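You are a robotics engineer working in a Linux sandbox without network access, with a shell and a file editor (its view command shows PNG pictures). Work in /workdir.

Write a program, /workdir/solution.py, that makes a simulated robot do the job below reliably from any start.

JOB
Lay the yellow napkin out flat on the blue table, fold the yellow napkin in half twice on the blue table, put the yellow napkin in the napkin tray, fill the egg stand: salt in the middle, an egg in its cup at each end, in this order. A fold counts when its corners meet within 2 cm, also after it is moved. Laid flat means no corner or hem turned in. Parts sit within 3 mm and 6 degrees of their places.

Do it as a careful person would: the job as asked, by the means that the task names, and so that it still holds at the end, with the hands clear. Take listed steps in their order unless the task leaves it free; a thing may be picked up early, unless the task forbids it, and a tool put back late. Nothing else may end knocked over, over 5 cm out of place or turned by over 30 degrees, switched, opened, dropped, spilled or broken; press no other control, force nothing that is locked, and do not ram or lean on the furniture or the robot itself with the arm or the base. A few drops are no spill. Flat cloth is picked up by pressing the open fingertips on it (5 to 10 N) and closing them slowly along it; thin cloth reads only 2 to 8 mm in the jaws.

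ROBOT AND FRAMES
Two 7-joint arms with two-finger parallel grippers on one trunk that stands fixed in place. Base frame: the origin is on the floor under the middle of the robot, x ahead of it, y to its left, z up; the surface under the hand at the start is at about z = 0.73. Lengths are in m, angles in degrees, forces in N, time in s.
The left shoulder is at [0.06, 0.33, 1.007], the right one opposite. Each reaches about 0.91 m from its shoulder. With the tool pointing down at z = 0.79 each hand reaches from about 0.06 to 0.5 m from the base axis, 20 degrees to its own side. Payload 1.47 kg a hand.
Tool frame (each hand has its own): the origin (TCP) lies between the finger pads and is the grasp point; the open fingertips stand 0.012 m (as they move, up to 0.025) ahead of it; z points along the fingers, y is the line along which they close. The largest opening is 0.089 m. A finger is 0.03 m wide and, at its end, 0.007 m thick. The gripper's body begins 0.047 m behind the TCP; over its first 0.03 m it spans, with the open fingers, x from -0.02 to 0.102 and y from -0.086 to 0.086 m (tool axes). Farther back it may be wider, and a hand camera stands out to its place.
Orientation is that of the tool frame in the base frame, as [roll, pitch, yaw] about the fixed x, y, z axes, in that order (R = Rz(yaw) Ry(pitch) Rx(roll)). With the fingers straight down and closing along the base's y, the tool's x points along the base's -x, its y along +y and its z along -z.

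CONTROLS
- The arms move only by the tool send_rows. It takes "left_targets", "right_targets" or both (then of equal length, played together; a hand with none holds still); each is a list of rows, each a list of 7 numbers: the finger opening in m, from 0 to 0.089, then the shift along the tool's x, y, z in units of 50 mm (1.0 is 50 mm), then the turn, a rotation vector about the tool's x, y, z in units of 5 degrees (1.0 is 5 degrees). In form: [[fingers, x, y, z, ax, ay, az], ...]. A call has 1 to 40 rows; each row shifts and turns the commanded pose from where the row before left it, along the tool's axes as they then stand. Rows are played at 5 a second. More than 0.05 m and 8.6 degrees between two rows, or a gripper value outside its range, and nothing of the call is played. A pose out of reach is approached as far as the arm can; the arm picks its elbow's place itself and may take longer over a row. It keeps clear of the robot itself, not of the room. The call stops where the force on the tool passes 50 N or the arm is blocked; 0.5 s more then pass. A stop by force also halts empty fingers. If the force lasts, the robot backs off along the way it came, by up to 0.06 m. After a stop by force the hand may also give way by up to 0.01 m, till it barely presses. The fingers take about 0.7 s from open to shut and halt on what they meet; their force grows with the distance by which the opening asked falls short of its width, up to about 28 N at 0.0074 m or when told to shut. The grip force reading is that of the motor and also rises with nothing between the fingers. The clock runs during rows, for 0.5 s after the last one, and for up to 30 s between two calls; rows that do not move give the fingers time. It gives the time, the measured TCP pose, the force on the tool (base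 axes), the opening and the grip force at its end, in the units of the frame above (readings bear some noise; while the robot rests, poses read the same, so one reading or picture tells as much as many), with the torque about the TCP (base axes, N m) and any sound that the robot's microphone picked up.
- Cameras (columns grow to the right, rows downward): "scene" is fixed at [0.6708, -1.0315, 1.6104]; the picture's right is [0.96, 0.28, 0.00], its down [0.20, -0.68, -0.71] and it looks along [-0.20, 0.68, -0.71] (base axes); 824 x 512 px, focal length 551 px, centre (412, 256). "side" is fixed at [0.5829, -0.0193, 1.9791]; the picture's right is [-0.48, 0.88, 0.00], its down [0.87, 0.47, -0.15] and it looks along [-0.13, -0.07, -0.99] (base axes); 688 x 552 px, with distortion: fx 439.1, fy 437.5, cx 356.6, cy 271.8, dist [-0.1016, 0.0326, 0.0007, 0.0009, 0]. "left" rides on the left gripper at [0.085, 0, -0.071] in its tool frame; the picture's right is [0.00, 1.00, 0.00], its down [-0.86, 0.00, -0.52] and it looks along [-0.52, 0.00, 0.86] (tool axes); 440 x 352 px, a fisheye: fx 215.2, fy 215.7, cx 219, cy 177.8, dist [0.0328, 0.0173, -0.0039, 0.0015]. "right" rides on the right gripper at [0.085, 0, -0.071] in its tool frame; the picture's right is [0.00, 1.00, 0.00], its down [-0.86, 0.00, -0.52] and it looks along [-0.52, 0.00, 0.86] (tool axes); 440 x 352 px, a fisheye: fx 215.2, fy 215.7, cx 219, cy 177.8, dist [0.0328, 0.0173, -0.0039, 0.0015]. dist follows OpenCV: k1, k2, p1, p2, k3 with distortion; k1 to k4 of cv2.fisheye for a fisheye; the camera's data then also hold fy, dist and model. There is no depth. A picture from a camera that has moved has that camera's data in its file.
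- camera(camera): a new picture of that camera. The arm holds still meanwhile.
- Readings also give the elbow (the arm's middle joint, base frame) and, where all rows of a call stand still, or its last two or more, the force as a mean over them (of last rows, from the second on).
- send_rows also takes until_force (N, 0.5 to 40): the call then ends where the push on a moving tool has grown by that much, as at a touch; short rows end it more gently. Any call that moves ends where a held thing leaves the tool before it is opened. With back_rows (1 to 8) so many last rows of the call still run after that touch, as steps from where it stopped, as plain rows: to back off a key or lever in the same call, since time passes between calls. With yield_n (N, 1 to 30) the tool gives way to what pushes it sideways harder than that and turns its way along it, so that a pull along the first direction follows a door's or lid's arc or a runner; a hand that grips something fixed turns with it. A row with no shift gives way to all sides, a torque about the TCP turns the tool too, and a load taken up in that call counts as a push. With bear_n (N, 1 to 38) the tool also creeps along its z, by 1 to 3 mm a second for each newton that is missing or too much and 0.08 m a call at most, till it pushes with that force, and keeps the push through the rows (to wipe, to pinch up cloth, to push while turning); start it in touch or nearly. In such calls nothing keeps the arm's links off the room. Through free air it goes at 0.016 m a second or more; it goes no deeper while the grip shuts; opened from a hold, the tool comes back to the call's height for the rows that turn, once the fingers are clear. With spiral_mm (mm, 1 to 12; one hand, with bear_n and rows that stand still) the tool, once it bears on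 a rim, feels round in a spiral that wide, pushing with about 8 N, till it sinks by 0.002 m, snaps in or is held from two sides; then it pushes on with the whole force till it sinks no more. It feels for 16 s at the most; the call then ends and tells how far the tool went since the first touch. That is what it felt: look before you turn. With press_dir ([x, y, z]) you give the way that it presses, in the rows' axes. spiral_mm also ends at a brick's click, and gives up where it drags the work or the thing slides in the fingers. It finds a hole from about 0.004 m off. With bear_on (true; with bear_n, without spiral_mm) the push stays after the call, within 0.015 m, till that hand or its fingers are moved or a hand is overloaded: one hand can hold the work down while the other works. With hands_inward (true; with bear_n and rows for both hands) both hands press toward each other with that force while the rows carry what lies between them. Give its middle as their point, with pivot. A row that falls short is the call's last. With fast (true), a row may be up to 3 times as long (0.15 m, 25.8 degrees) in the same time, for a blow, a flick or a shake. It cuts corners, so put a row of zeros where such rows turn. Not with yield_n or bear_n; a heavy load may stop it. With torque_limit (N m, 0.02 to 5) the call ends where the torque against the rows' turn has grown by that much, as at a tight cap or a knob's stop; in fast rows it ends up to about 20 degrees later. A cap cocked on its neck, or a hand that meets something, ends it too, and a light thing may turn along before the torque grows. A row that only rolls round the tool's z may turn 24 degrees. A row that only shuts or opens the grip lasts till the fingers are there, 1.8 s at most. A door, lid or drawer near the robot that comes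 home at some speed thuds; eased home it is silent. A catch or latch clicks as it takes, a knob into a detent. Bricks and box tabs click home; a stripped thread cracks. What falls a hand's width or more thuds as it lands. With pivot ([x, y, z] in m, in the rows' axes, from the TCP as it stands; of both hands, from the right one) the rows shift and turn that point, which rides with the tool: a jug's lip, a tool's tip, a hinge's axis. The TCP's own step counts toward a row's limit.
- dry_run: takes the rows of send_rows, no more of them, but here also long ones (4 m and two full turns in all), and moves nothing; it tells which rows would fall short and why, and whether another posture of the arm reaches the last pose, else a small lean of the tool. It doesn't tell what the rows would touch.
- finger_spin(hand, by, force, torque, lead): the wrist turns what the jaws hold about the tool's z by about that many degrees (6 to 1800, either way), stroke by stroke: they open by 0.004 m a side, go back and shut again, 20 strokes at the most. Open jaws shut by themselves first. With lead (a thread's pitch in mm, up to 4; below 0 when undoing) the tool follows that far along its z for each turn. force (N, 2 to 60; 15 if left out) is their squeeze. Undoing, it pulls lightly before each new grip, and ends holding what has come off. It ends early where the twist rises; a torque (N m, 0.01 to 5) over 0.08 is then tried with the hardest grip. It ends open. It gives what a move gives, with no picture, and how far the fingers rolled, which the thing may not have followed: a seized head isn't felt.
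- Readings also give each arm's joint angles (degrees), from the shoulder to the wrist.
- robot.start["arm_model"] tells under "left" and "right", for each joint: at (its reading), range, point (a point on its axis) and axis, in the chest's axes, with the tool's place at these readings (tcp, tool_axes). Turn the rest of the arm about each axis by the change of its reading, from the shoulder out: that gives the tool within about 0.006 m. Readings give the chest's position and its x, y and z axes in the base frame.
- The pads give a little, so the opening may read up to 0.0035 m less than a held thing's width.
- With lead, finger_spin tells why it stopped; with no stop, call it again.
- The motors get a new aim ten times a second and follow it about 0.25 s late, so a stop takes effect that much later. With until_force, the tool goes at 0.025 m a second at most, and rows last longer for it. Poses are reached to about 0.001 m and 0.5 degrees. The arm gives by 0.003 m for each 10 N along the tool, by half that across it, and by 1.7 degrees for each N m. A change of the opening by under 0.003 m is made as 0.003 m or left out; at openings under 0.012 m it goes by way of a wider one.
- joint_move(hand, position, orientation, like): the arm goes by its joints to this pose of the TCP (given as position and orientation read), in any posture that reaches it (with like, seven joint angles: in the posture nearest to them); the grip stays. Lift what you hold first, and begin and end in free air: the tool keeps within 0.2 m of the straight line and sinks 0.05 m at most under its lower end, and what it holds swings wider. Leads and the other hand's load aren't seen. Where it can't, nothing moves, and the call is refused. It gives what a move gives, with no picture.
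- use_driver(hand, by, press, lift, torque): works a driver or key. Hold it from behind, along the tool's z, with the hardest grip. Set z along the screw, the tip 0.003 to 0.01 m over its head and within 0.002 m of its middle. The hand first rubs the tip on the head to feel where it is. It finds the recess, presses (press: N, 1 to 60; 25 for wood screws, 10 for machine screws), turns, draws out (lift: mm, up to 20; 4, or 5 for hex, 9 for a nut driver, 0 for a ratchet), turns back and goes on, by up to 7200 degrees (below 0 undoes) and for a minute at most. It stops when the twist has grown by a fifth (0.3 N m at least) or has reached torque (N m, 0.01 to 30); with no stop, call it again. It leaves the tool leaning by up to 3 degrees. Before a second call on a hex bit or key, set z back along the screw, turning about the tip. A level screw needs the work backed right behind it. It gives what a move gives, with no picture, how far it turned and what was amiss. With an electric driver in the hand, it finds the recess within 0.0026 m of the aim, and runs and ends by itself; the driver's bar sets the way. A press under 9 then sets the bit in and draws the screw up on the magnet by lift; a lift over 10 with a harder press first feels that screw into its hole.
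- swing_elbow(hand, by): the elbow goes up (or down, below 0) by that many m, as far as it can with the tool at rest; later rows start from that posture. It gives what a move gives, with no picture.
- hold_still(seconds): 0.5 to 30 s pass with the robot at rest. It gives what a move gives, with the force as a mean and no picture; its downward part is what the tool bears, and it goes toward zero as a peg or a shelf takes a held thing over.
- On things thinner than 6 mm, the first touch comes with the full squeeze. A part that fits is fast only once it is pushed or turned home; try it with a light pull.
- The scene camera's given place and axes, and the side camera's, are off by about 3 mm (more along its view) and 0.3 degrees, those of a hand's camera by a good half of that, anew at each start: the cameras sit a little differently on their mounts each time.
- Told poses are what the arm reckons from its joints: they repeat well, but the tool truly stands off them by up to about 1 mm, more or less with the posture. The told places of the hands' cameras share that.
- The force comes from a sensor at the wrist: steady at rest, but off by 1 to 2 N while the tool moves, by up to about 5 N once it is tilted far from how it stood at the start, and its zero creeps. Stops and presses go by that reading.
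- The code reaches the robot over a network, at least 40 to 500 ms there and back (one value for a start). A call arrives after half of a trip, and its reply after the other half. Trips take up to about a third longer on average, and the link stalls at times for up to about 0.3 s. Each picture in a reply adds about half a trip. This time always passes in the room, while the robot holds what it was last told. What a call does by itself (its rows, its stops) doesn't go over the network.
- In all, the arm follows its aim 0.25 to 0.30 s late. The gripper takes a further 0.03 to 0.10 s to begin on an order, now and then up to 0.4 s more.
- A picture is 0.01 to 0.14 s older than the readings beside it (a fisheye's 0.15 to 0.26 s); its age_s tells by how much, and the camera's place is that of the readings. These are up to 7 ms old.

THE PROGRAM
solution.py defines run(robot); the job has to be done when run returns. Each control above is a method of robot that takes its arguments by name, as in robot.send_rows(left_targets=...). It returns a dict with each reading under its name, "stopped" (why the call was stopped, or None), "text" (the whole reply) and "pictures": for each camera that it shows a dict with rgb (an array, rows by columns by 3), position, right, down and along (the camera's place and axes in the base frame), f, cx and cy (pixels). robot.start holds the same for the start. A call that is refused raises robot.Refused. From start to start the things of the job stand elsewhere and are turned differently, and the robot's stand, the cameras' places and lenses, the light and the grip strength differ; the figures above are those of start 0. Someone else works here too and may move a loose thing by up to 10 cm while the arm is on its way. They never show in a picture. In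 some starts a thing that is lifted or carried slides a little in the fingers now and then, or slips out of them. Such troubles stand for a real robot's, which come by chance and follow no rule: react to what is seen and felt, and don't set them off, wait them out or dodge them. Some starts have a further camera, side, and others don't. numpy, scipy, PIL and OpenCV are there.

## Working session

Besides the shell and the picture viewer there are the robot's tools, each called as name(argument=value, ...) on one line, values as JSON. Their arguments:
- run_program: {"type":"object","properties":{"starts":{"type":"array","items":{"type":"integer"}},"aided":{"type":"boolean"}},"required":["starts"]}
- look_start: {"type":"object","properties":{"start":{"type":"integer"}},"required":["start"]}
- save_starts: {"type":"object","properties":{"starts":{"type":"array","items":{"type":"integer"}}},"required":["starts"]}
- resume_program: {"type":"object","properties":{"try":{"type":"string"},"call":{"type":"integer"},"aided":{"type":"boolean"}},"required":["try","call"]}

Start 0 reads:
time: 0.0
left_position: [0.3893, 0.0448, 1.0674]
left_orientation: [180.0, 0.0, 179.9]
left_force: [0.0, 0.0, 0.0]
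left_torque: [0.0, 0.0, 0.0]
left_width: 0.0888
left_grasp_force: 0.0
left_joint angles: [32.7, -8.6, 7.5, 109.7, 1.1, 78.9, -140.1]
left_elbow: [0.0629, 0.3201, 1.304]
right_position: [0.3637, -0.2852, 1.0806]
right_orientation: [-180.0, 0.1, 180.0]
right_force: [0.0, 0.0, 0.0]
right_torque: [0.0, 0.0, 0.0]
right_width: 0.0888
right_grasp_force: 0.1
right_joint angles: [58.2, -42.8, -32.8, 127.3, -21.6, 90.5, -147.4]
right_elbow: [-0.0039, -0.4869, 1.2519]
chest position: [-0.0, -0.0, 1.007]
chest axes: [[1.0, -0.0004, 0.0], [0.0004, 1.0, 0.0], [0.0, 0.0, 1.0]]
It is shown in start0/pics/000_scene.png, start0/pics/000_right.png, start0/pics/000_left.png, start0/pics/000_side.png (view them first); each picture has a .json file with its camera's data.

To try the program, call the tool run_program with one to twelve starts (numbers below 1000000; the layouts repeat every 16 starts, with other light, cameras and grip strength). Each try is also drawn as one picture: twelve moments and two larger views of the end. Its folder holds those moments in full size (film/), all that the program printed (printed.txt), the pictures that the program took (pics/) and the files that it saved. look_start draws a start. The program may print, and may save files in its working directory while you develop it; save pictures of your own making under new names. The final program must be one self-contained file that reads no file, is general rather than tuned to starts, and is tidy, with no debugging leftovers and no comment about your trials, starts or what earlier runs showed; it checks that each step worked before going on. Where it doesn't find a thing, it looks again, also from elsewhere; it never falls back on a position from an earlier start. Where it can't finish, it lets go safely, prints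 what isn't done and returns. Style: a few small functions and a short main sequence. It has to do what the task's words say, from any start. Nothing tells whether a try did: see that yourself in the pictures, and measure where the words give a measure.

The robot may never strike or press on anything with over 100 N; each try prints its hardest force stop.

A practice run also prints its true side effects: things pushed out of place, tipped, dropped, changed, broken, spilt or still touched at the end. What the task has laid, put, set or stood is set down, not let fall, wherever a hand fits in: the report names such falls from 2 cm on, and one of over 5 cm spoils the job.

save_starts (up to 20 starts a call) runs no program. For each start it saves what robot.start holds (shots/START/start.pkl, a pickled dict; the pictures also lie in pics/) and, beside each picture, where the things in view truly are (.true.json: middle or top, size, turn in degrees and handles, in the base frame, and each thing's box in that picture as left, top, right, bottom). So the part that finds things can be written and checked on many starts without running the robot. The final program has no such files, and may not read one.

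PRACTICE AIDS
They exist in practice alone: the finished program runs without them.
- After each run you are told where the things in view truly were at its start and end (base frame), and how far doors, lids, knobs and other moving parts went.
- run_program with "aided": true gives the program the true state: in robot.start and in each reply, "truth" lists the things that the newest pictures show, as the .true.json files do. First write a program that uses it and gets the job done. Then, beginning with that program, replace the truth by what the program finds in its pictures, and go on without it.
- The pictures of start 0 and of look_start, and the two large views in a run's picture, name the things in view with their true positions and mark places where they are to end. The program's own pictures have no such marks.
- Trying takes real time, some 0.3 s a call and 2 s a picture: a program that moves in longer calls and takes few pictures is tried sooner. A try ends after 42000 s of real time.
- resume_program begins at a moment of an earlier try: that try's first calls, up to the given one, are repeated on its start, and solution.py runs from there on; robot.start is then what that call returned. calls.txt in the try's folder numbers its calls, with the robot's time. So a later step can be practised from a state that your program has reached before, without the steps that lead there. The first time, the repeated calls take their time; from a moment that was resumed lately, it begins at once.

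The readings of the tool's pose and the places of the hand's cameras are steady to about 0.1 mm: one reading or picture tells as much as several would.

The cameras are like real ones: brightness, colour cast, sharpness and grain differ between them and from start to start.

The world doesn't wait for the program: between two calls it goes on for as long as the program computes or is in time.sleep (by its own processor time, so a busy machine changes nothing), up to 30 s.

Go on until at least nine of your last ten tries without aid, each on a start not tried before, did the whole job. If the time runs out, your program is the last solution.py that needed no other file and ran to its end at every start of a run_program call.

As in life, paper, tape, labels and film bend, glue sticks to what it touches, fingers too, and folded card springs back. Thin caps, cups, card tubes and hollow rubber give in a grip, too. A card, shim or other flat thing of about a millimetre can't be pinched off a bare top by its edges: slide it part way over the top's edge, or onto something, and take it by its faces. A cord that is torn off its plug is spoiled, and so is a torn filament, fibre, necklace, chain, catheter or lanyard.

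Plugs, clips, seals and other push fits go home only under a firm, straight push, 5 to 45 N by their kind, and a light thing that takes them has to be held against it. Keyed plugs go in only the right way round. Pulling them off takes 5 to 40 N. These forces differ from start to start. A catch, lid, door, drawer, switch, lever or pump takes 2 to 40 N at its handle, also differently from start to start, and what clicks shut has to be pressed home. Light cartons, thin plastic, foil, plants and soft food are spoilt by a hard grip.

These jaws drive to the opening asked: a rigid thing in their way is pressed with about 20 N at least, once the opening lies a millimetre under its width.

```bash
cd /workdir; ls -laR . | head -60; nproc; free -g; python3 -c "import sys,numpy,scipy,cv2,PIL;print(sys.version,numpy.__version__,scipy.__version__,cv2.__version__,PIL.__version__)"
```

```text
.:
total 16
drwxr-xr-x  4 agent agent 4096 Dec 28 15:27 .
drwxr-xr-x 22 root  root  4096 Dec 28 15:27 ..
drwxr-xr-x  2 agent agent 4096 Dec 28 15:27 pics
drwxr-xr-x  3 agent agent 4096 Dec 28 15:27 start0

./pics:
total 8
drwxr-xr-x 2 agent agent 4096 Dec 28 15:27 .
drwxr-xr-x 4 agent agent 4096 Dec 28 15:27 ..

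./start0:
total 12
drwxr-xr-x 3 agent agent 4096 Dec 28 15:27 .
drwxr-xr-x 4 agent agent 4096 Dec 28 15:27 ..
drwxr-xr-x 2 agent agent 4096 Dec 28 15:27 pics

./start0/pics:
total 1676
drwxr-xr-x 2 agent agent   4096 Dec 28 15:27 .
drwxr-xr-x 3 agent agent   4096 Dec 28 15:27 ..
-rw-r--r-- 1 agent agent    271 Jan  1  1970 000_left.json
-rw-r--r-- 1 agent agent 221281 Jan  1  1970 000_left.png
-rw-r--r-- 1 agent agent    273 Jan  1  1970 000_right.json
-rw-r--r-- 1 agent agent 244245 Jan  1  1970 000_right.png
-rw-r--r-- 1 agent agent    198 Jan  1  1970 000_scene.json
-rw-r--r-- 1 agent agent 673591 Jan  1  1970 000_scene.png
-rw-r--r-- 1 agent agent    276 Jan  1  1970 000_side.json
-rw-r--r-- 1 agent agent 544750 Jan  1  1970 000_side.png
2
               total        used        free      shared  buff/cache   available
Mem:               3           0           3           0           0           3
Swap:              0           0           0
3.13.15 (main, Aug  5 2026, 12:25:43) [GCC 15.3.0] 2.3.5 1.16.1 4.12.0 12.3.0
```

View /workdir/start0/pics/000_scene.png

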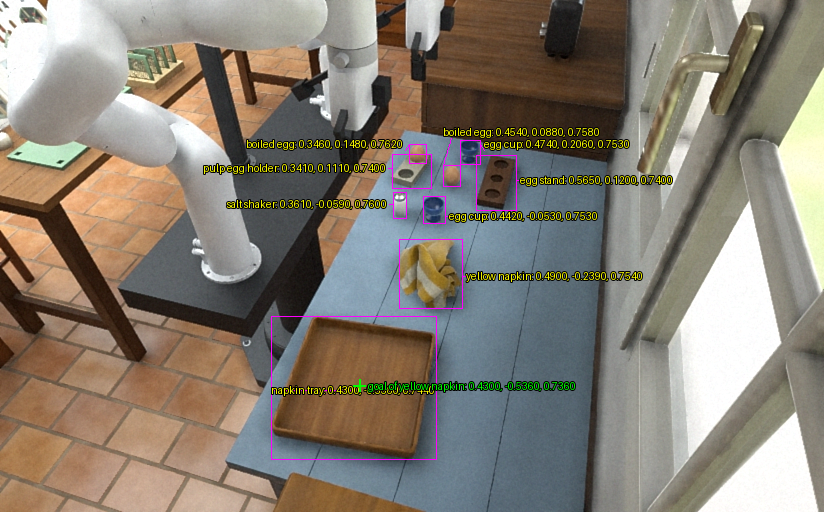

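View /workdir/start0/pics/000_side.png

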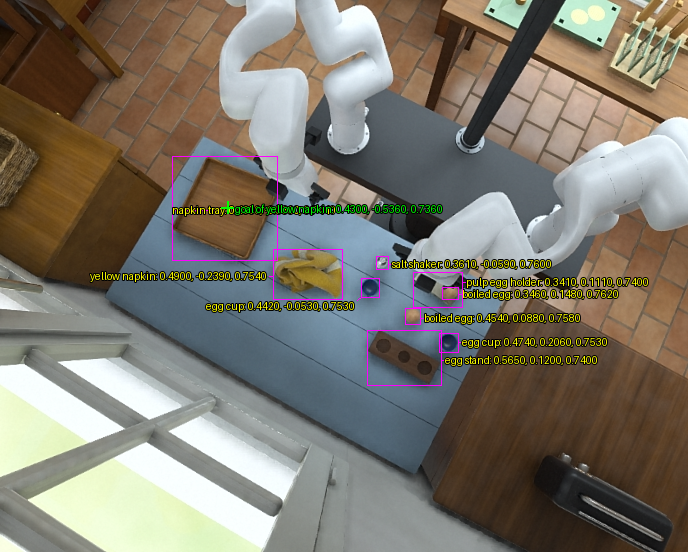

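View /workdir/start0/pics/000_left.png

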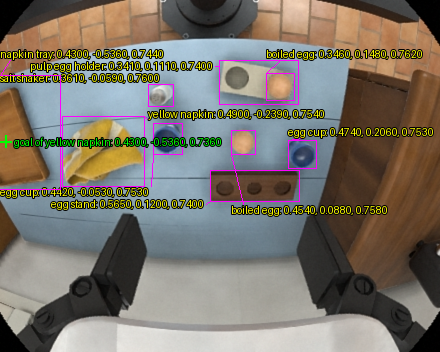

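View /workdir/start0/pics/000_right.png

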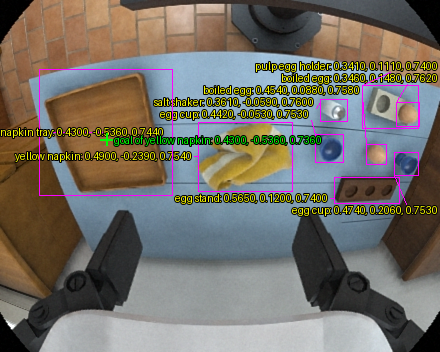

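save_starts(starts=[0,1,2,3,4,5,6,7,8,9,10,11,12,13,14,15])

```text
shots/0: start.pkl, pics/000_scene.true.json, pics/000_right.true.json, pics/000_left.true.json, pics/000_side.true.json
shots/1: start.pkl, pics/000_scene.true.json, pics/000_right.true.json, pics/000_left.true.json, pics/000_side.true.json
shots/2: start.pkl, pics/000_scene.true.json, pics/000_right.true.json, pics/000_left.true.json, pics/000_side.true.json
shots/3: start.pkl, pics/000_scene.true.json, pics/000_right.true.json, pics/000_left.true.json, pics/000_side.true.json
shots/4: start.pkl, pics/000_scene.true.json, pics/000_right.true.json, pics/000_left.true.json, pics/000_side.true.json
shots/5: start.pkl, pics/000_scene.true.json, pics/000_right.true.json, pics/000_left.true.json, pics/000_side.true.json
shots/6: start.pkl, pics/000_scene.true.json, pics/000_right.true.json, pics/000_left.true.json, pics/000_side.true.json
shots/7: start.pkl, pics/000_scene.true.json, pics/000_right.true.json, pics/000_left.true.json, pics/000_side.true.json
shots/8: start.pkl, pics/000_scene.true.json, pics/000_right.true.json, pics/000_left.true.json, pics/000_side.true.json
shots/9: start.pkl, pics/000_scene.true.json, pics/000_right.true.json, pics/000_left.true.json, pics/000_side.true.json
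shots/10: start.pkl, pics/000_scene.true.json, pics/000_right.true.json, pics/000_left.true.json, pics/000_side.true.json
shots/11: start.pkl, pics/000_scene.true.json, pics/000_right.true.json, pics/000_left.true.json, pics/000_side.true.json
shots/12: start.pkl, pics/000_scene.true.json, pics/000_right.true.json, pics/000_left.true.json, pics/000_side.true.json
shots/13: start.pkl, pics/000_scene.true.json, pics/000_right.true.json, pics/000_left.true.json, pics/000_side.true.json
shots/14: start.pkl, pics/000_scene.true.json, pics/000_right.true.json, pics/000_left.true.json, pics/000_side.true.json
shots/15: start.pkl, pics/000_scene.true.json, pics/000_right.true.json, pics/000_left.true.json, pics/000_side.true.json
```

```bash
cd /workdir; cat start0/pics/*.json; ls -R shots | head -40
```

```text
{"position": [0.3038, 0.0448, 1.1371], "right": [-0.0001, 1.0, 0.0005], "down": [0.8568, -0.0001, 0.5157], "along": [0.5157, 0.0005, -0.8568], "f": 215.2, "cx": 219.0, "cy": 177.8, "fy": 215.7, "dist": [0.0328, 0.0173, -0.0039, 0.0015], "model": "fisheye", "age_s": 0.19}{"position": [0.2779, -0.2865, 1.1507], "right": [-0.0021, 1.0, -0.0002], "down": [0.8559, 0.0019, 0.5171], "along": [0.5171, 0.0009, -0.8559], "f": 215.2, "cx": 219.0, "cy": 177.8, "fy": 215.7, "dist": [0.0328, 0.0173, -0.0039, 0.0015], "model": "fisheye", "age_s": 0.226}{"position": [0.6708, -1.0315, 1.6104], "right": [0.9607, 0.2777, 0.0], "down": [0.1965, -0.6797, -0.7067], "along": [-0.1963, 0.6789, -0.7075], "f": 551.4, "cx": 412.0, "cy": 256.0, "age_s": 0.038}{"position": [0.5829, -0.0193, 1.9791], "right": [-0.4768, 0.879, 0.0], "down": [0.8689, 0.4713, -0.1512], "along": [-0.1329, -0.0721, -0.9885], "f": 439.1, "cx": 356.6, "cy": 271.8, "fy": 437.5, "dist": [-0.1016, 0.0326, 0.0007, 0.0009, 0],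 "model": "radial", "age_s": 0.084}shots:
0
1
10
11
12
13
14
15
2
3
4
5
6
7
8
9

shots/0:
pics
start.pkl

shots/0/pics:
000_left.json
000_left.png
000_left.true.json
000_right.json
000_right.png
000_right.true.json
000_scene.json
000_scene.png
000_scene.true.json
000_side.json
000_side.png
000_side.true.json

shots/1:
pics
start.pkl
```

```bash
cd /workdir; cat shots/0/pics/000_scene.true.json; echo; python3 - <<'E'
import pickle,pprint
s=pickle.load(open('shots/0/start.pkl','rb'))
for k,v in s.items():
    if k=='pictures':
        for c,p in v.items(): print(c,{a:(b if a!='rgb' else b.shape) for a,b in p.items()})
    else: print(k,':',v)
E
```

```text
{"time_s": 0.0, "things": [{"name": "yellow napkin", "centre": [0.49, -0.239, 0.754], "corners": [[0.493, -0.33, 0.753], [0.534, -0.315, 0.732], [0.501, -0.121, 0.737], [0.408, -0.177, 0.733]], "top_z": 0.807, "own_corners": [[0.557, -0.243, 0.731], [0.499, -0.328, 0.733], [0.45, -0.306, 0.731], [0.51, -0.154, 0.731]], "lies_open": 0.19, "box": [399, 239, 462, 308]}, {"name": "blue table", "top": [0.551, -0.215, 0.73], "size": [1.02, 0.562], "yaw": -90.0}, {"name": "tray", "top": [0.43, -0.536, 0.736], "size": [0.233, 0.233], "yaw": -84.0}, {"name": "egg cup", "centre": [0.474, 0.206, 0.753], "size": [0.052, 0.05, 0.047], "yaw": -118.0, "tilt": 0, "foot_top_z": [0.73, 0.777], "box": [460, 140, 480, 164]}, {"name": "boiled egg", "centre": [0.346, 0.148, 0.762], "size": [0.042, 0.04, 0.056], "yaw": -98.0, "tilt": 0, "foot_top_z": [0.734, 0.79], "box": [409, 144, 426, 163]}, {"name": "egg cup", "centre": [0.442, -0.053, 0.753], "size": [0.052, 0.05, 0.047], "yaw": 177.0, "tilt": 0, "foot_top_z": [0.73, 0.777], "box": [423, 196, 445, 223]}, {"name": "boiled egg", "centre": [0.454, 0.088, 0.758], "size": [0.042, 0.04, 0.056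], "yaw": -89.0, "tilt": 0, "foot_top_z": [0.73, 0.786], "box": [443, 165, 460, 186]}, {"name": "salt shaker", "centre": [0.361, -0.059, 0.76], "size": [0.031, 0.031, 0.061], "yaw": 162.0, "tilt": 0, "foot_top_z": [0.73, 0.791], "box": [393, 192, 406, 218]}, {"name": "pulp egg holder", "centre": [0.341, 0.111, 0.74], "size": [0.128, 0.056, 0.02], "yaw": -98.0, "tilt": 0, "foot_top_z": [0.73, 0.75], "box": [392, 154, 431, 188]}, {"name": "egg stand", "centre": [0.565, 0.12, 0.74], "size": [0.192, 0.068, 0.02], "yaw": -90.0, "tilt": 0, "foot_top_z": [0.73, 0.75], "box": [476, 155, 516, 210]}, {"name": "napkin tray", "centre": [0.43, -0.536, 0.744], "size": [0.245, 0.245, 0.028], "yaw": -84.0, "tilt": 0, "foot_top_z": [0.73, 0.758], "box": [271, 316, 436, 459]}]}
stopped : None
text : time: 0.0
left_position: [0.3893, 0.0448, 1.0674]
left_orientation: [180.0, 0.0, 179.9]
left_force: [0.0, 0.0, 0.0]
left_torque: [0.0, 0.0, 0.0]
left_width: 0.0888
left_grasp_force: 0.0
left_joint angles: [32.7, -8.6, 7.5, 109.7, 1.1, 78.9, -140.1]
left_elbow: [0.0629, 0.3201, 1.304]
right_position: [0.3637, -0.2852, 1.0806]
right_orientation: [-180.0, 0.1, 180.0]
right_force: [0.0, 0.0, 0.0]
right_torque: [0.0, 0.0, 0.0]
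right_width: 0.0888
right_grasp_force: 0.1
right_joint angles: [58.2, -42.8, -32.8, 127.3, -21.6, 90.5, -147.4]
right_elbow: [-0.0039, -0.4869, 1.2519]
chest position: [-0.0, -0.0, 1.007]
chest axes: [[1.0, -0.0004, 0.0], [0.0004, 1.0, 0.0], [0.0, 0.0, 1.0]]
time : 0.0
left_position : [0.3893, 0.0448, 1.0674]
left_orientation : [180.0, 0.0, 179.9]
left_force : [0.0, 0.0, 0.0]
left_torque : [0.0, 0.0, 0.0]
left_width : 0.0888
left_grasp_force : 0.0
left_joint angles : [32.7, -8.6, 7.5, 109.7, 1.1, 78.9, -140.1]
left_elbow : [0.0629, 0.3201, 1.304]
right_position : [0.3637, -0.2852, 1.0806]
right_orientation : [-180.0, 0.1, 180.0]
right_force : [0.0, 0.0, 0.0]
right_torque : [0.0, 0.0, 0.0]
right_width : 0.0888
right_grasp_force : 0.1
right_joint angles : [58.2, -42.8, -32.8, 127.3, -21.6, 90.5, -147.4]
right_elbow : [-0.0039, -0.4869, 1.2519]
chest position : [-0.0, -0.0, 1.007]
chest axes : [[1.0, -0.0004, 0.0], [0.0004, 1.0, 0.0], [0.0, 0.0, 1.0]]
scene {'position': array([ 0.6708, -1.0315,  1.6104]), 'right': array([0.9607, 0.2777, 0.    ]), 'down': array([ 0.1965, -0.6797, -0.7067]), 'along': array([-0.1963,  0.6789, -0.7075]), 'f': 551.4, 'cx': 412.0, 'cy': 256.0, 'age_s': 0.038, 'rgb': (512, 824, 3)}
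right {'position': array([ 0.2779, -0.2865,  1.1507]), 'right': array([-2.1e-03,  1.0e+00, -2.0e-04]), 'down': array([0.8559, 0.0019, 0.5171]), 'along': array([ 0.5171,  0.0009, -0.8559]), 'f': 215.2, 'cx': 219.0, 'cy': 177.8, 'fy': 215.7, 'dist': array([ 0.0328,  0.0173, -0.0039,  0.0015]), 'model': 'fisheye', 'age_s': 0.226, 'rgb': (352, 440, 3)}
left {'position': array([0.3038, 0.0448, 1.1371]), 'right': array([-1.e-04,  1.e+00,  5.e-04]), 'down': array([ 8.568e-01, -1.000e-04,  5.157e-01]), 'along': array([ 5.157e-01,  5.000e-04, -8.568e-01]), 'f': 215.2, 'cx': 219.0, 'cy': 177.8, 'fy': 215.7, 'dist': array([ 0.0328,  0.0173, -0.0039,  0.0015]), 'model': 'fisheye', 'age_s': 0.19, 'rgb': (352, 440, 3)}
side {'position': array([ 0.5829, -0.0193,  1.9791]), 'right': array([-0.4768,  0.879 ,  0.    ]), 'down': array([ 0.8689,  0.4713, -0.1512]), 'along': array([-0.1329, -0.0721, -0.9885]), 'f': 439.1, 'cx': 356.6, 'cy': 271.8, 'fy': 437.5, 'dist': array([-0.1016,  0.0326,  0.0007,  0.0009,  0.    ]), 'model': 'radial', 'age_s': 0.084, 'rgb': (552, 688, 3)}
arm_model : {'left': {'at': [32.68, -8.58, 7.55, 109.67, 1.13, 78.89, -140.11], 'range': [[-175.0, 175.0], [-116.0, 118.0], [-175.0, 175.0], [-3.0, 181.0], [-175.0, 175.0], [-95.0, 178.0], [-175.0, 175.0]], 'point': [[0.06, 0.33, 0.0], [0.06, 0.33, 0.0], [0.0232, 0.3536, 0.2897], [0.0628, 0.32, 0.2975], [0.331, 0.0936, 0.3072], [0.331, 0.0936, 0.3072], [0.3892, 0.0449, 0.2101]], 'axis': [[0.0, 0.0, -1.0], [0.5399, 0.8417, 0.0], [0.1256, -0.0805, -0.9888], [0.6446, 0.7643, 0.0196], [-0.7524, 0.6296, 0.1936], [0.6418, 0.7669, 0.0002], [0.0006, -0.0008, 1.0]], 'slides': [False, False, False, False, False, False, False], 'tcp': [0.3892, 0.045, 0.0603], 'tool_axes': [[-1.0, 0.0006, 0.0006], [0.0006, 1.0, 0.0008], [-0.0006,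 0.0008, -1.0]]}, 'right': {'at': [58.19, -42.79, -32.82, 127.27, -21.63, 90.51, -147.43], 'range': [[-175.0, 175.0], [-116.0, 118.0], [-175.0, 175.0], [-3.0, 181.0], [-175.0, 175.0], [-95.0, 178.0], [-175.0, 175.0]], 'point': [[0.06, -0.33, 0.0], [0.06, -0.33, 0.0], [-0.0449, -0.4991, 0.215], [-0.0037, -0.4866, 0.245], [0.2995, -0.3263, 0.3204], [0.2995, -0.3263, 0.3204], [0.3636, -0.2853, 0.2235]], 'axis': [[0.0, 0.0, 1.0], [-0.8498, 0.5271, 0.0], [-0.3581, -0.5773, 0.7339], [-0.5045, 0.781, 0.3682], [0.8421, 0.5393, 0.0099], [-0.5393, 0.8421, -0.0005], [0.0011, 0.0001, -1.0]], 'slides': [False, False, False, False, False, False, False], 'tcp': [0.3638, -0.2853, 0.0737], 'tool_axes': [[-1.0, -0.0012, -0.0011], [-0.0012, 1.0, 0.0001], [0.0011, 0.0001, -1.0]]}}
```

```bash
cd /workdir; mkdir -p v; python3 - <<'E'
import cv2,numpy as np
for name,rng in (('a',range(0,8)),('b',range(8,16))):
    ims=[]
    for i in rng:
        im=cv2.imread(f'shots/{i}/pics/000_scene.png'); im=cv2.resize(im,(824,512))
        cv2.putText(im,str(i),(10,30),0,1,(0,0,255),2); ims.append(im)
    m=np.vstack([np.hstack(ims[j:j+2]) for j in range(0,8,2)])
    cv2.imwrite(f'v/scene_{name}.jpg',m)
E
```

```text
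(no output)
```

View /workdir/v/scene_a.jpg

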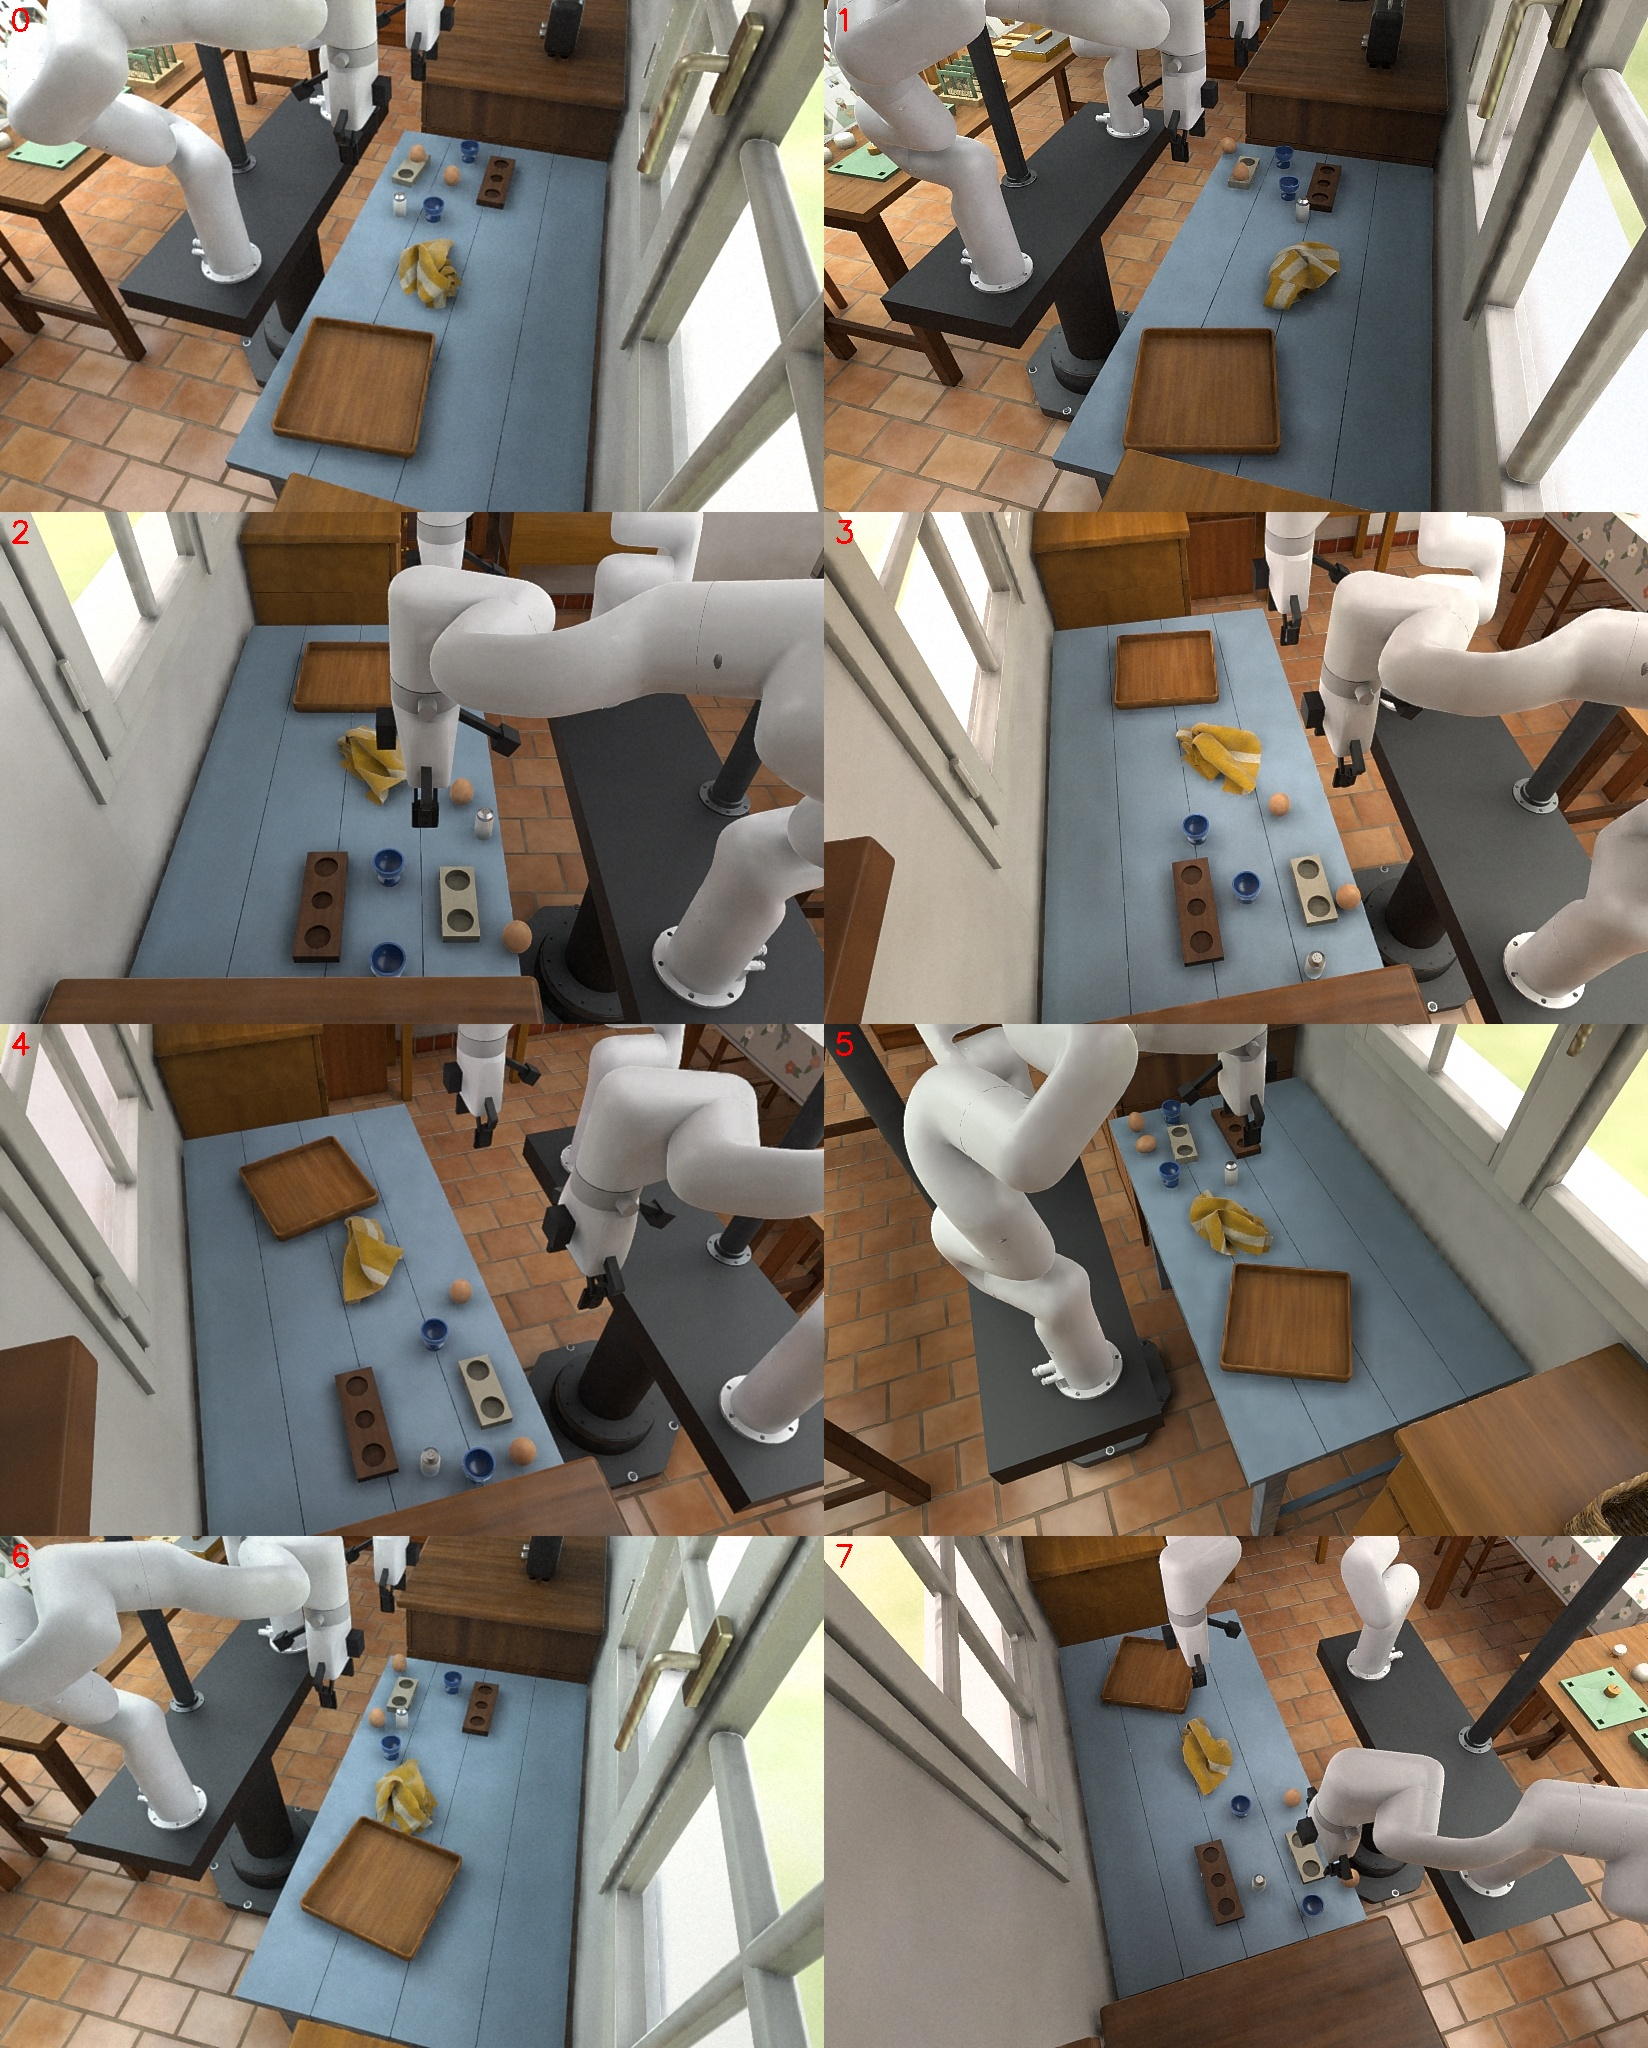

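View /workdir/v/scene_b.jpg

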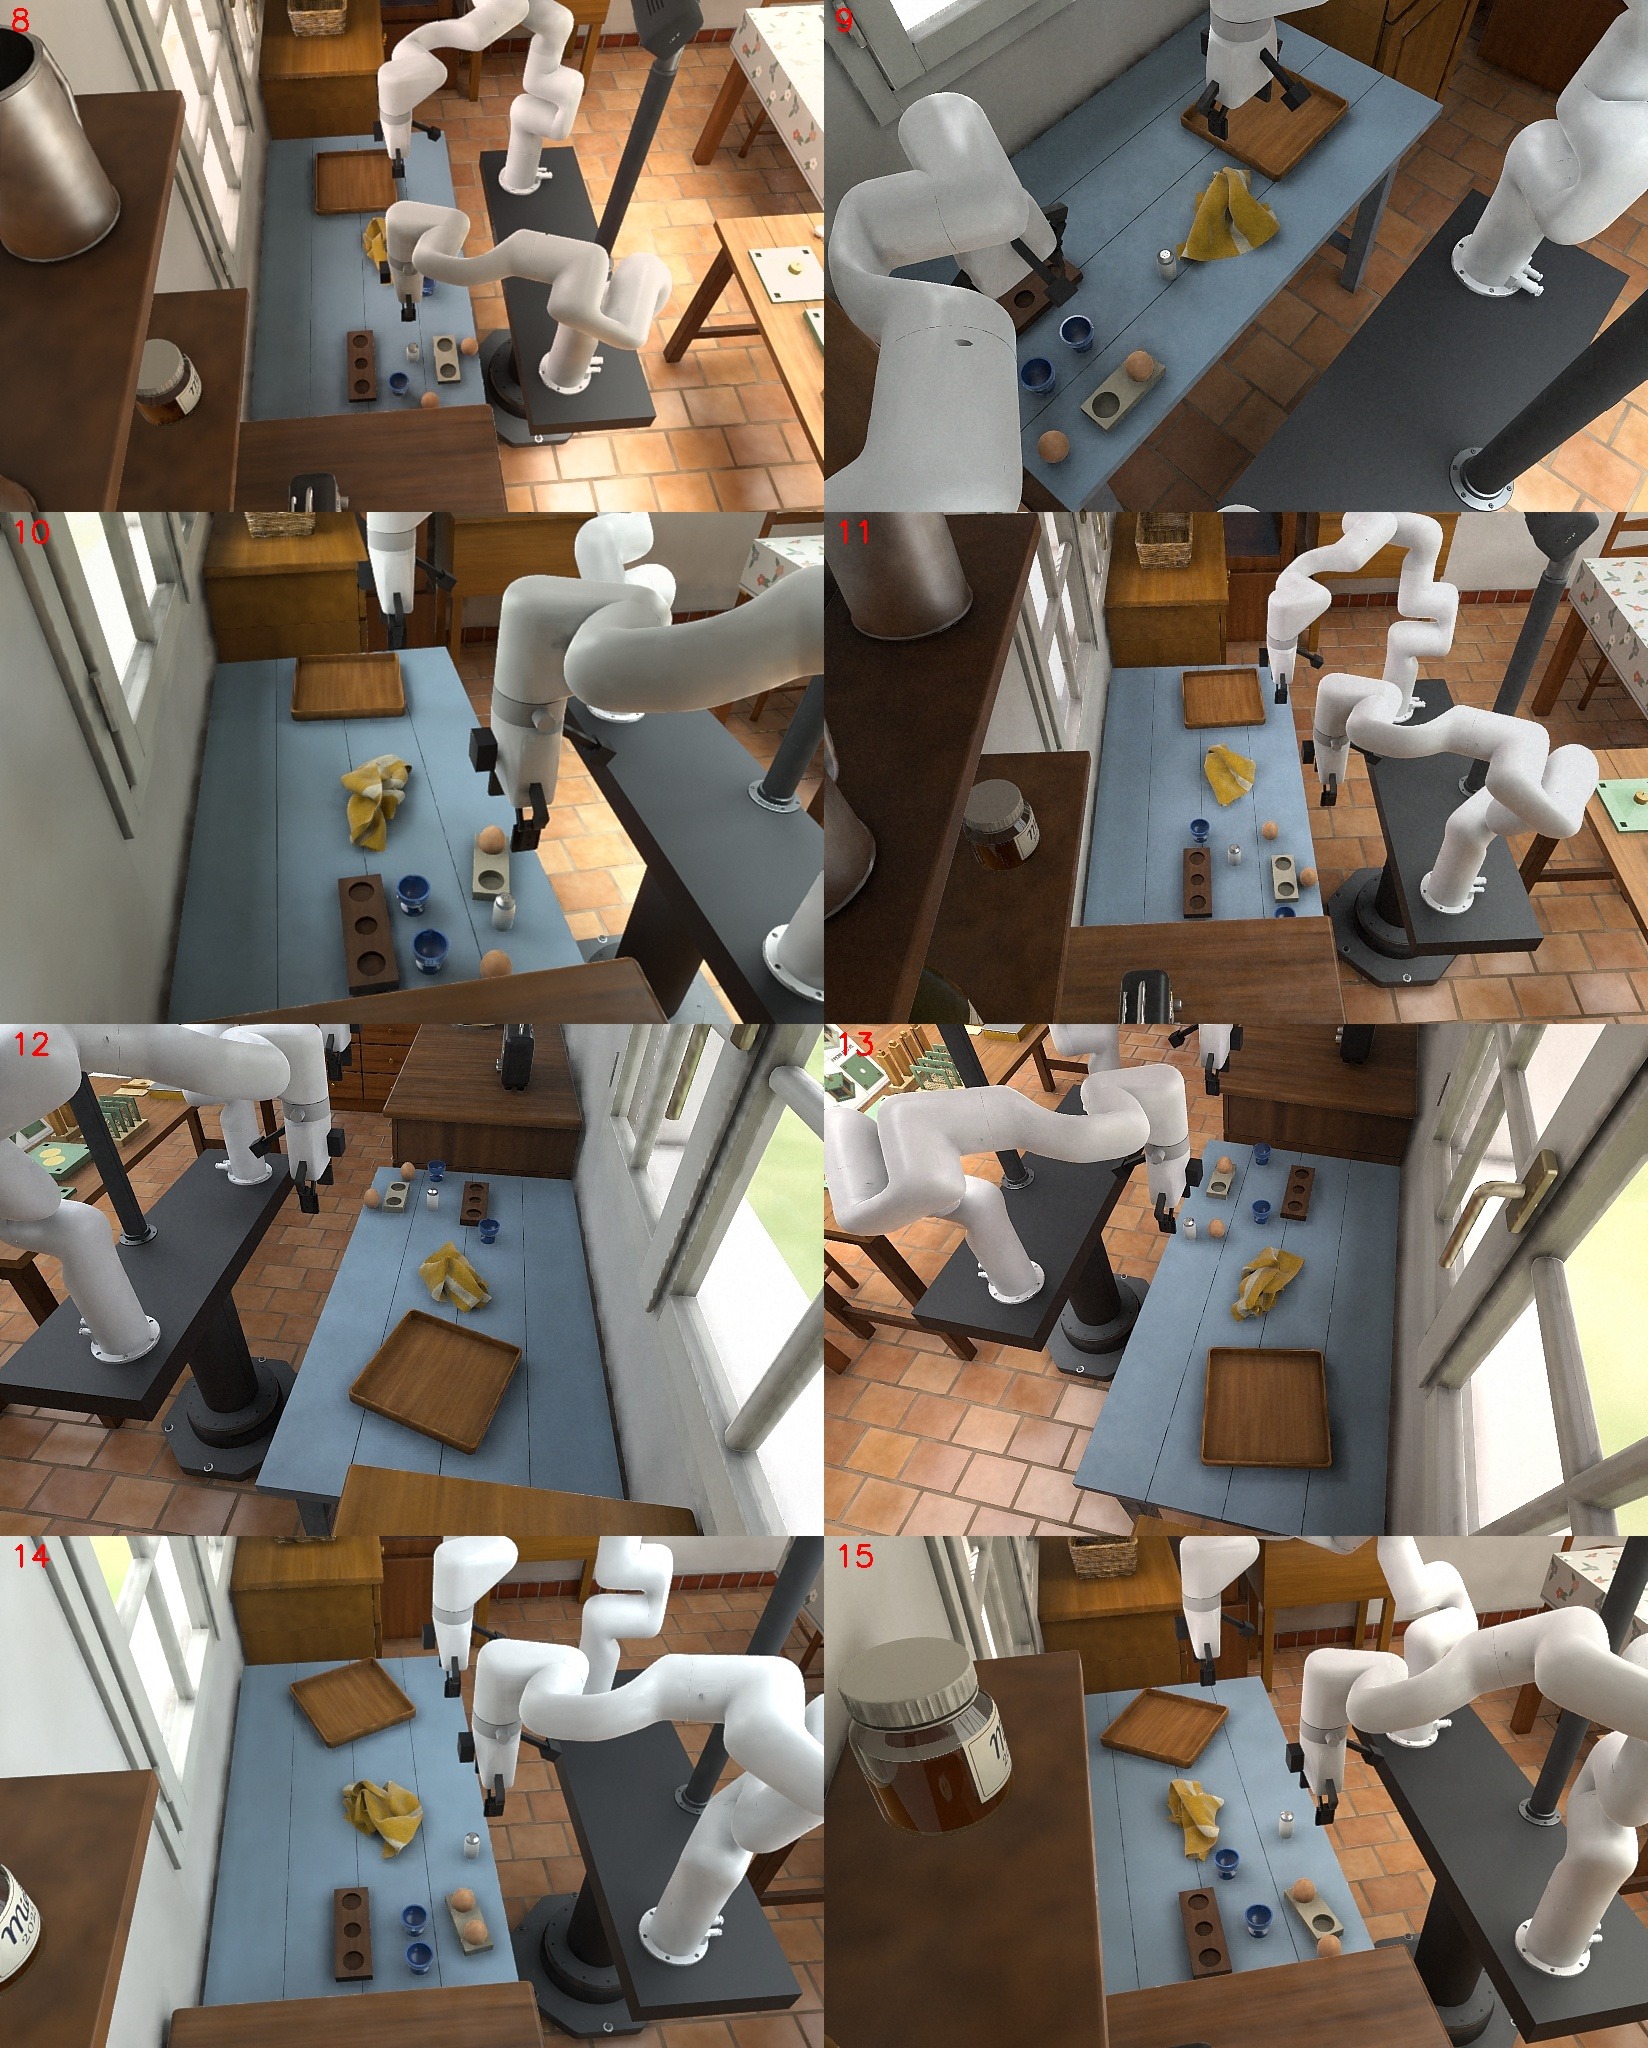

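```bash
cd /workdir; cat > plot_layouts.py <<'E'
import json,cv2,numpy as np,pickle
ims=[]
def px(p): return (int((0.36-p[1])*400),int((0.92-p[0])*400))
for i in range(16):
    things={}
    allt=[]
    for c in ('scene','side','left','right'):
        try: t=json.load(open(f'shots/{i}/pics/000_{c}.true.json'))['things']
        except: continue
        for o in t:
            k=(o['name'],tuple(o.get('centre',o.get('top'))))
            things[k]=o
    im=np.full((290,470,3),255,np.uint8)
    s=pickle.load(open(f'shots/{i}/start.pkl','rb'))
    print(i,list(s['pictures']),s['left_position'],s['right_position'],s['chest position'])
    for o in things.values():
        c=o.get('centre',o.get('top'))
        print('   ',o['name'],c,o.get('size'),o.get('yaw'),o.get('tilt'),o.get('lies_open',''))
        if 'size' in o:
            a=np.radians(o['yaw']); R=np.array([[np.cos(a),-np.sin(a)],[np.sin(a),np.cos(a)]])
            pts=[c[:2]+R@(np.array(o['size'][:2])*np.array(q)/2) for q in ((1,1),(1,-1),(-1,-1),(-1,1))]
            col={'egg cup':(255,0,0),'boiled egg':(0,128,255),'salt shaker':(0,0,0)}.get(o['name'],(100,100,100))
            cv2.polylines(im,[np.array([px(p) for p in pts])],True,col,1)
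        else:
            cv2.polylines(im,[np.array([px(p) for p in o['corners']])],True,(0,200,200),1)
            for p in o['own_corners']: cv2.circle(im,px(p),2,(0,0,255),-1)
    cv2.putText(im,str(i),(5,20),0,.7,(0,0,255),2)
    ims.append(im)
cv2.imwrite('v/lay.png',np.vstack([np.hstack(ims[j:j+4]) for j in range(0,16,4)]))
E
python3 plot_layouts.py | grep -E "^[0-9]|table|napkin|stand"
```

```text
0 ['scene', 'right', 'left', 'side'] [0.3893, 0.0448, 1.0674] [0.3637, -0.2852, 1.0806] [-0.0, -0.0, 1.007]
    yellow napkin [0.49, -0.239, 0.754] None None None 0.19
    blue table [0.551, -0.215, 0.73] [1.02, 0.562] -90.0 None 
    egg stand [0.565, 0.12, 0.74] [0.192, 0.068, 0.02] -90.0 0 
    napkin tray [0.43, -0.536, 0.744] [0.245, 0.245, 0.028] -84.0 0 
1 ['scene', 'right', 'left', 'side'] [0.4492, 0.2165, 1.0433] [0.4334, -0.1628, 1.0125] [0.0001, -0.0001, 1.0071]
    yellow napkin [0.66, -0.182, 0.751] None None None 0.21
    blue table [0.651, -0.165, 0.73] [1.02, 0.562] -90.0 None 
    egg stand [0.665, 0.17, 0.74] [0.192, 0.068, 0.02] -90.0 0 
2 ['scene', 'right', 'left', 'side'] [0.4592, 0.2376, 1.0183] [0.4252, -0.1816, 1.01] [-0.0001, 0.0002, 1.0071]
    yellow napkin [0.553, -0.116, 0.75] None None None 0.18
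    blue table [0.601, -0.115, 0.73] [1.02, 0.562] -90.0 None 
    egg stand [0.615, 0.22, 0.74] [0.192, 0.068, 0.02] -90.0 0 
    napkin tray [0.604, -0.388, 0.744] [0.245, 0.245, 0.028] -91.0 0 Traceback (most recent call last):
  File "/workdir/plot_layouts.py", line 25, in <module>
    cv2.polylines(im,[np.array([px(p) for p in o['corners']])],True,(0,200,200),1)
                                               ~^^^^^^^^^^^
KeyError: 'corners'
```

View /workdir/v/lay.png

```text
The path /workdir/v/lay.png does not exist. Please provide a valid path.
```

```bash
cd /workdir; sed -i "s/        else:$/        elif 'corners' in o:/" plot_layouts.py; python3 plot_layouts.py | grep -E "^[0-9]|table|napkin|stand" | awk '{printf "%s |", $0} /^[0-9]/{print ""}' | cut -c1-330; cat shots/2/pics/000_scene.true.json | head -c 600
```

```text
0 ['scene', 'right', 'left', 'side'] [0.3893, 0.0448, 1.0674] [0.3637, -0.2852, 1.0806] [-0.0, -0.0, 1.007] |
    yellow napkin [0.49, -0.239, 0.754] None None None 0.19 |    blue table [0.551, -0.215, 0.73] [1.02, 0.562] -90.0 None  |    egg stand [0.565, 0.12, 0.74] [0.192, 0.068, 0.02] -90.0 0  |    napkin tray [0.43, -0.536, 0.744] [0.245, 0.245, 0.028] -84.0 0  |1 ['scene', 'right', 'left', 'side'] [0.4492, 0.2165, 1.0433] [0.4334,
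    yellow napkin [0.66, -0.182, 0.751] None None None 0.21 |    blue table [0.651, -0.165, 0.73] [1.02, 0.562] -90.0 None  |    egg stand [0.665, 0.17, 0.74] [0.192, 0.068, 0.02] -90.0 0  |2 ['scene', 'right', 'left', 'side'] [0.4592, 0.2376, 1.0183] [0.4252, -0.1816, 1.01] [-0.0001, 0.0002, 1.0071] |
    yellow napkin [0.553, -0.116, 0.75] None None None 0.18 |    blue table [0.601, -0.115, 0.73] [1.02, 0.562] -90.0 None  |    egg stand [0.615, 0.22, 0.74] [0.192, 0.068, 0.02] -90.0 0  |    napkin tray [0.604, -0.388, 0.744] [0.245, 0.245, 0.028] -91.0 0  |3 ['scene', 'right', 'left', 'side'] [0.3867, 0.0588, 1.0605] [0.3934
    yellow napkin [0.527, -0.235, 0.749] None None None 0.23 |    blue table [0.601, -0.215, 0.73] [1.02, 0.562] -90.0 None  |    egg stand [0.615, 0.12, 0.74] [0.192, 0.068, 0.02] -90.0 0  |4 ['scene', 'right', 'left', 'side'] [0.4207, 0.1932, 1.0805] [0.4205, -0.1931, 1.0278] [-0.0001, -0.0001, 1.0069] |
    yellow napkin [0.632, -0.195, 0.751] None None None 0.18 |    blue table [0.701, -0.165, 0.73] [1.02, 0.562] -90.0 None  |5 ['scene', 'right', 'left', 'side'] [0.4171, 0.1998, 1.0806] [0.4461, -0.123, 1.0444] [-0.0, -0.0, 1.0072] |
    yellow napkin [0.441, -0.096, 0.751] None None None 0.21 |    blue table [0.551, -0.115, 0.73] [1.02, 0.562] -90.0 None  |    egg stand [0.565, 0.22, 0.74] [0.192, 0.068, 0.02] -90.0 0  |    napkin tray [0.452, -0.367, 0.744] [0.245, 0.245, 0.028] -117.0 0  |6 ['scene', 'right', 'left', 'side'] [0.4411, 0.1395, 1.0479] [0.42
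    yellow napkin [0.556, -0.181, 0.75] None None None 0.2 |    blue table [0.651, -0.165, 0.73] [1.02, 0.562] -90.0 None  |    egg stand [0.665, 0.17, 0.74] [0.192, 0.068, 0.02] -90.0 0  |    napkin tray [0.561, -0.405, 0.744] [0.245, 0.245, 0.028] -103.0 0  |7 ['scene', 'right', 'left', 'side'] [0.4789, 0.2363, 1.0052] [0.5915
    yellow napkin [0.61, -0.187, 0.752] None None None 0.19 |    blue table [0.651, -0.165, 0.73] [1.02, 0.562] -90.0 None  |    egg stand [0.665, 0.17, 0.74] [0.192, 0.068, 0.02] -90.0 0  |    napkin tray [0.677, -0.481, 0.744] [0.245, 0.245, 0.028] -117.0 0  |8 ['scene', 'right', 'left', 'side'] [0.4492, 0.2866, 1.0529] [0.443
    yellow napkin [0.485, -0.098, 0.751] None None None 0.19 |    blue table [0.551, -0.065, 0.73] [1.02, 0.562] -90.0 None  |    egg stand [0.565, 0.27, 0.74] [0.192, 0.068, 0.02] -90.0 0  |    napkin tray [0.56, -0.363, 0.744] [0.245, 0.245, 0.028] -90.0 0  |9 ['scene', 'right', 'left', 'side'] [0.4674, 0.2584, 1.0106] [0.445,
    yellow napkin [0.486, -0.138, 0.75] None None None 0.22 |    blue table [0.601, -0.115, 0.73] [1.02, 0.562] -90.0 None  |    egg stand [0.615, 0.22, 0.74] [0.192, 0.068, 0.02] -90.0 0  |    napkin tray [0.574, -0.366, 0.744] [0.245, 0.245, 0.028] -89.0 0  |10 ['scene', 'right', 'left', 'side'] [0.4864, 0.2196, 0.9909] [0.561
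    yellow napkin [0.613, -0.121, 0.754] None None None 0.17 |    blue table [0.651, -0.165, 0.73] [1.02, 0.562] -90.0 None  |    egg stand [0.665, 0.17, 0.74] [0.192, 0.068, 0.02] -90.0 0  |    napkin tray [0.63, -0.507, 0.744] [0.245, 0.245, 0.028] -95.0 0  |11 ['scene', 'right', 'left', 'side'] [0.3808, 0.2623, 1.0807] [0.437
    yellow napkin [0.586, -0.098, 0.75] None None None 0.2 |    blue table [0.651, -0.065, 0.73] [1.02, 0.562] -90.0 None  |    napkin tray [0.579, -0.403, 0.744] [0.245, 0.245, 0.028] -88.0 0  |    egg stand [0.665, 0.27, 0.74] [0.192, 0.068, 0.02] -90.0 0  |12 ['scene', 'right', 'left', 'side'] [0.3733, 0.2727, 1.0808] [0.4331
    yellow napkin [0.696, -0.058, 0.748] None None None 0.2 |    blue table [0.701, -0.065, 0.73] [1.02, 0.562] -90.0 None  |    napkin tray [0.678, -0.331, 0.744] [0.245, 0.245, 0.028] -109.0 0  |13 ['scene', 'right', 'left', 'side'] [0.4449, 0.1273, 1.0467] [0.4569, -0.2726, 1.0166] [-0.0, -0.0, 1.0069] |
    yellow napkin [0.632, -0.211, 0.75] None None None 0.18 |    egg stand [0.665, 0.12, 0.74] [0.192, 0.068, 0.02] -90.0 0  |    napkin tray [0.689, -0.506, 0.744] [0.245, 0.245, 0.028] -79.0 0  |14 ['scene', 'right', 'left', 'side'] [0.4175, 0.1997, 1.0501] [0.4404, -0.1415, 1.0135] [-0.0, 0.0002, 1.007] |
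    yellow napkin [0.603, -0.031, 0.75] None None None 0.23 |    blue table [0.651, -0.065, 0.73] [1.02, 0.562] -90.0 None  |    egg stand [0.665, 0.27, 0.74] [0.192, 0.068, 0.02] -90.0 0  |    napkin tray [0.648, -0.396, 0.744] [0.245, 0.245, 0.028] -66.0 0  |15 ['scene', 'right', 'left', 'side'] [0.4503, 0.1055, 0.9729] [0.574
    yellow napkin [0.637, -0.146, 0.753] None None None 0.17 |    blue table [0.651, -0.165, 0.73] [1.02, 0.562] -90.0 None  |    napkin tray [0.654, -0.475, 0.744] [0.245, 0.245, 0.028] -124.0 0  |    egg stand [0.665, 0.17, 0.74] [0.192, 0.068, 0.02] -90.0 0  |
{"time_s": 0.0, "things": [{"name": "yellow napkin", "centre": [0.553, -0.116, 0.75], "corners": [[0.579, -0.209, 0.743], [0.623, -0.169, 0.74], [0.531, 0.008, 0.755], [0.474, -0.056, 0.747]], "top_z": 0.802, "own_corners": [[0.618, -0.109, 0.731], [0.605, -0.201, 0.731], [0.535, -0.185, 0.731], [0.562, -0.022, 0.731]], "lies_open": 0.18, "box": [337, 213, 407, 293]}, {"name": "blue table", "top": [0.601, -0.115, 0.73], "size": [1.02, 0.562], "yaw": -90.0}, {"name": "tray", "top": [0.604, -0.388, 0.736], "size": [0.233, 0.233], "yaw": -91.0}, {"name": "egg cup", "centre": [0.508, 0.334, 0.753]
```

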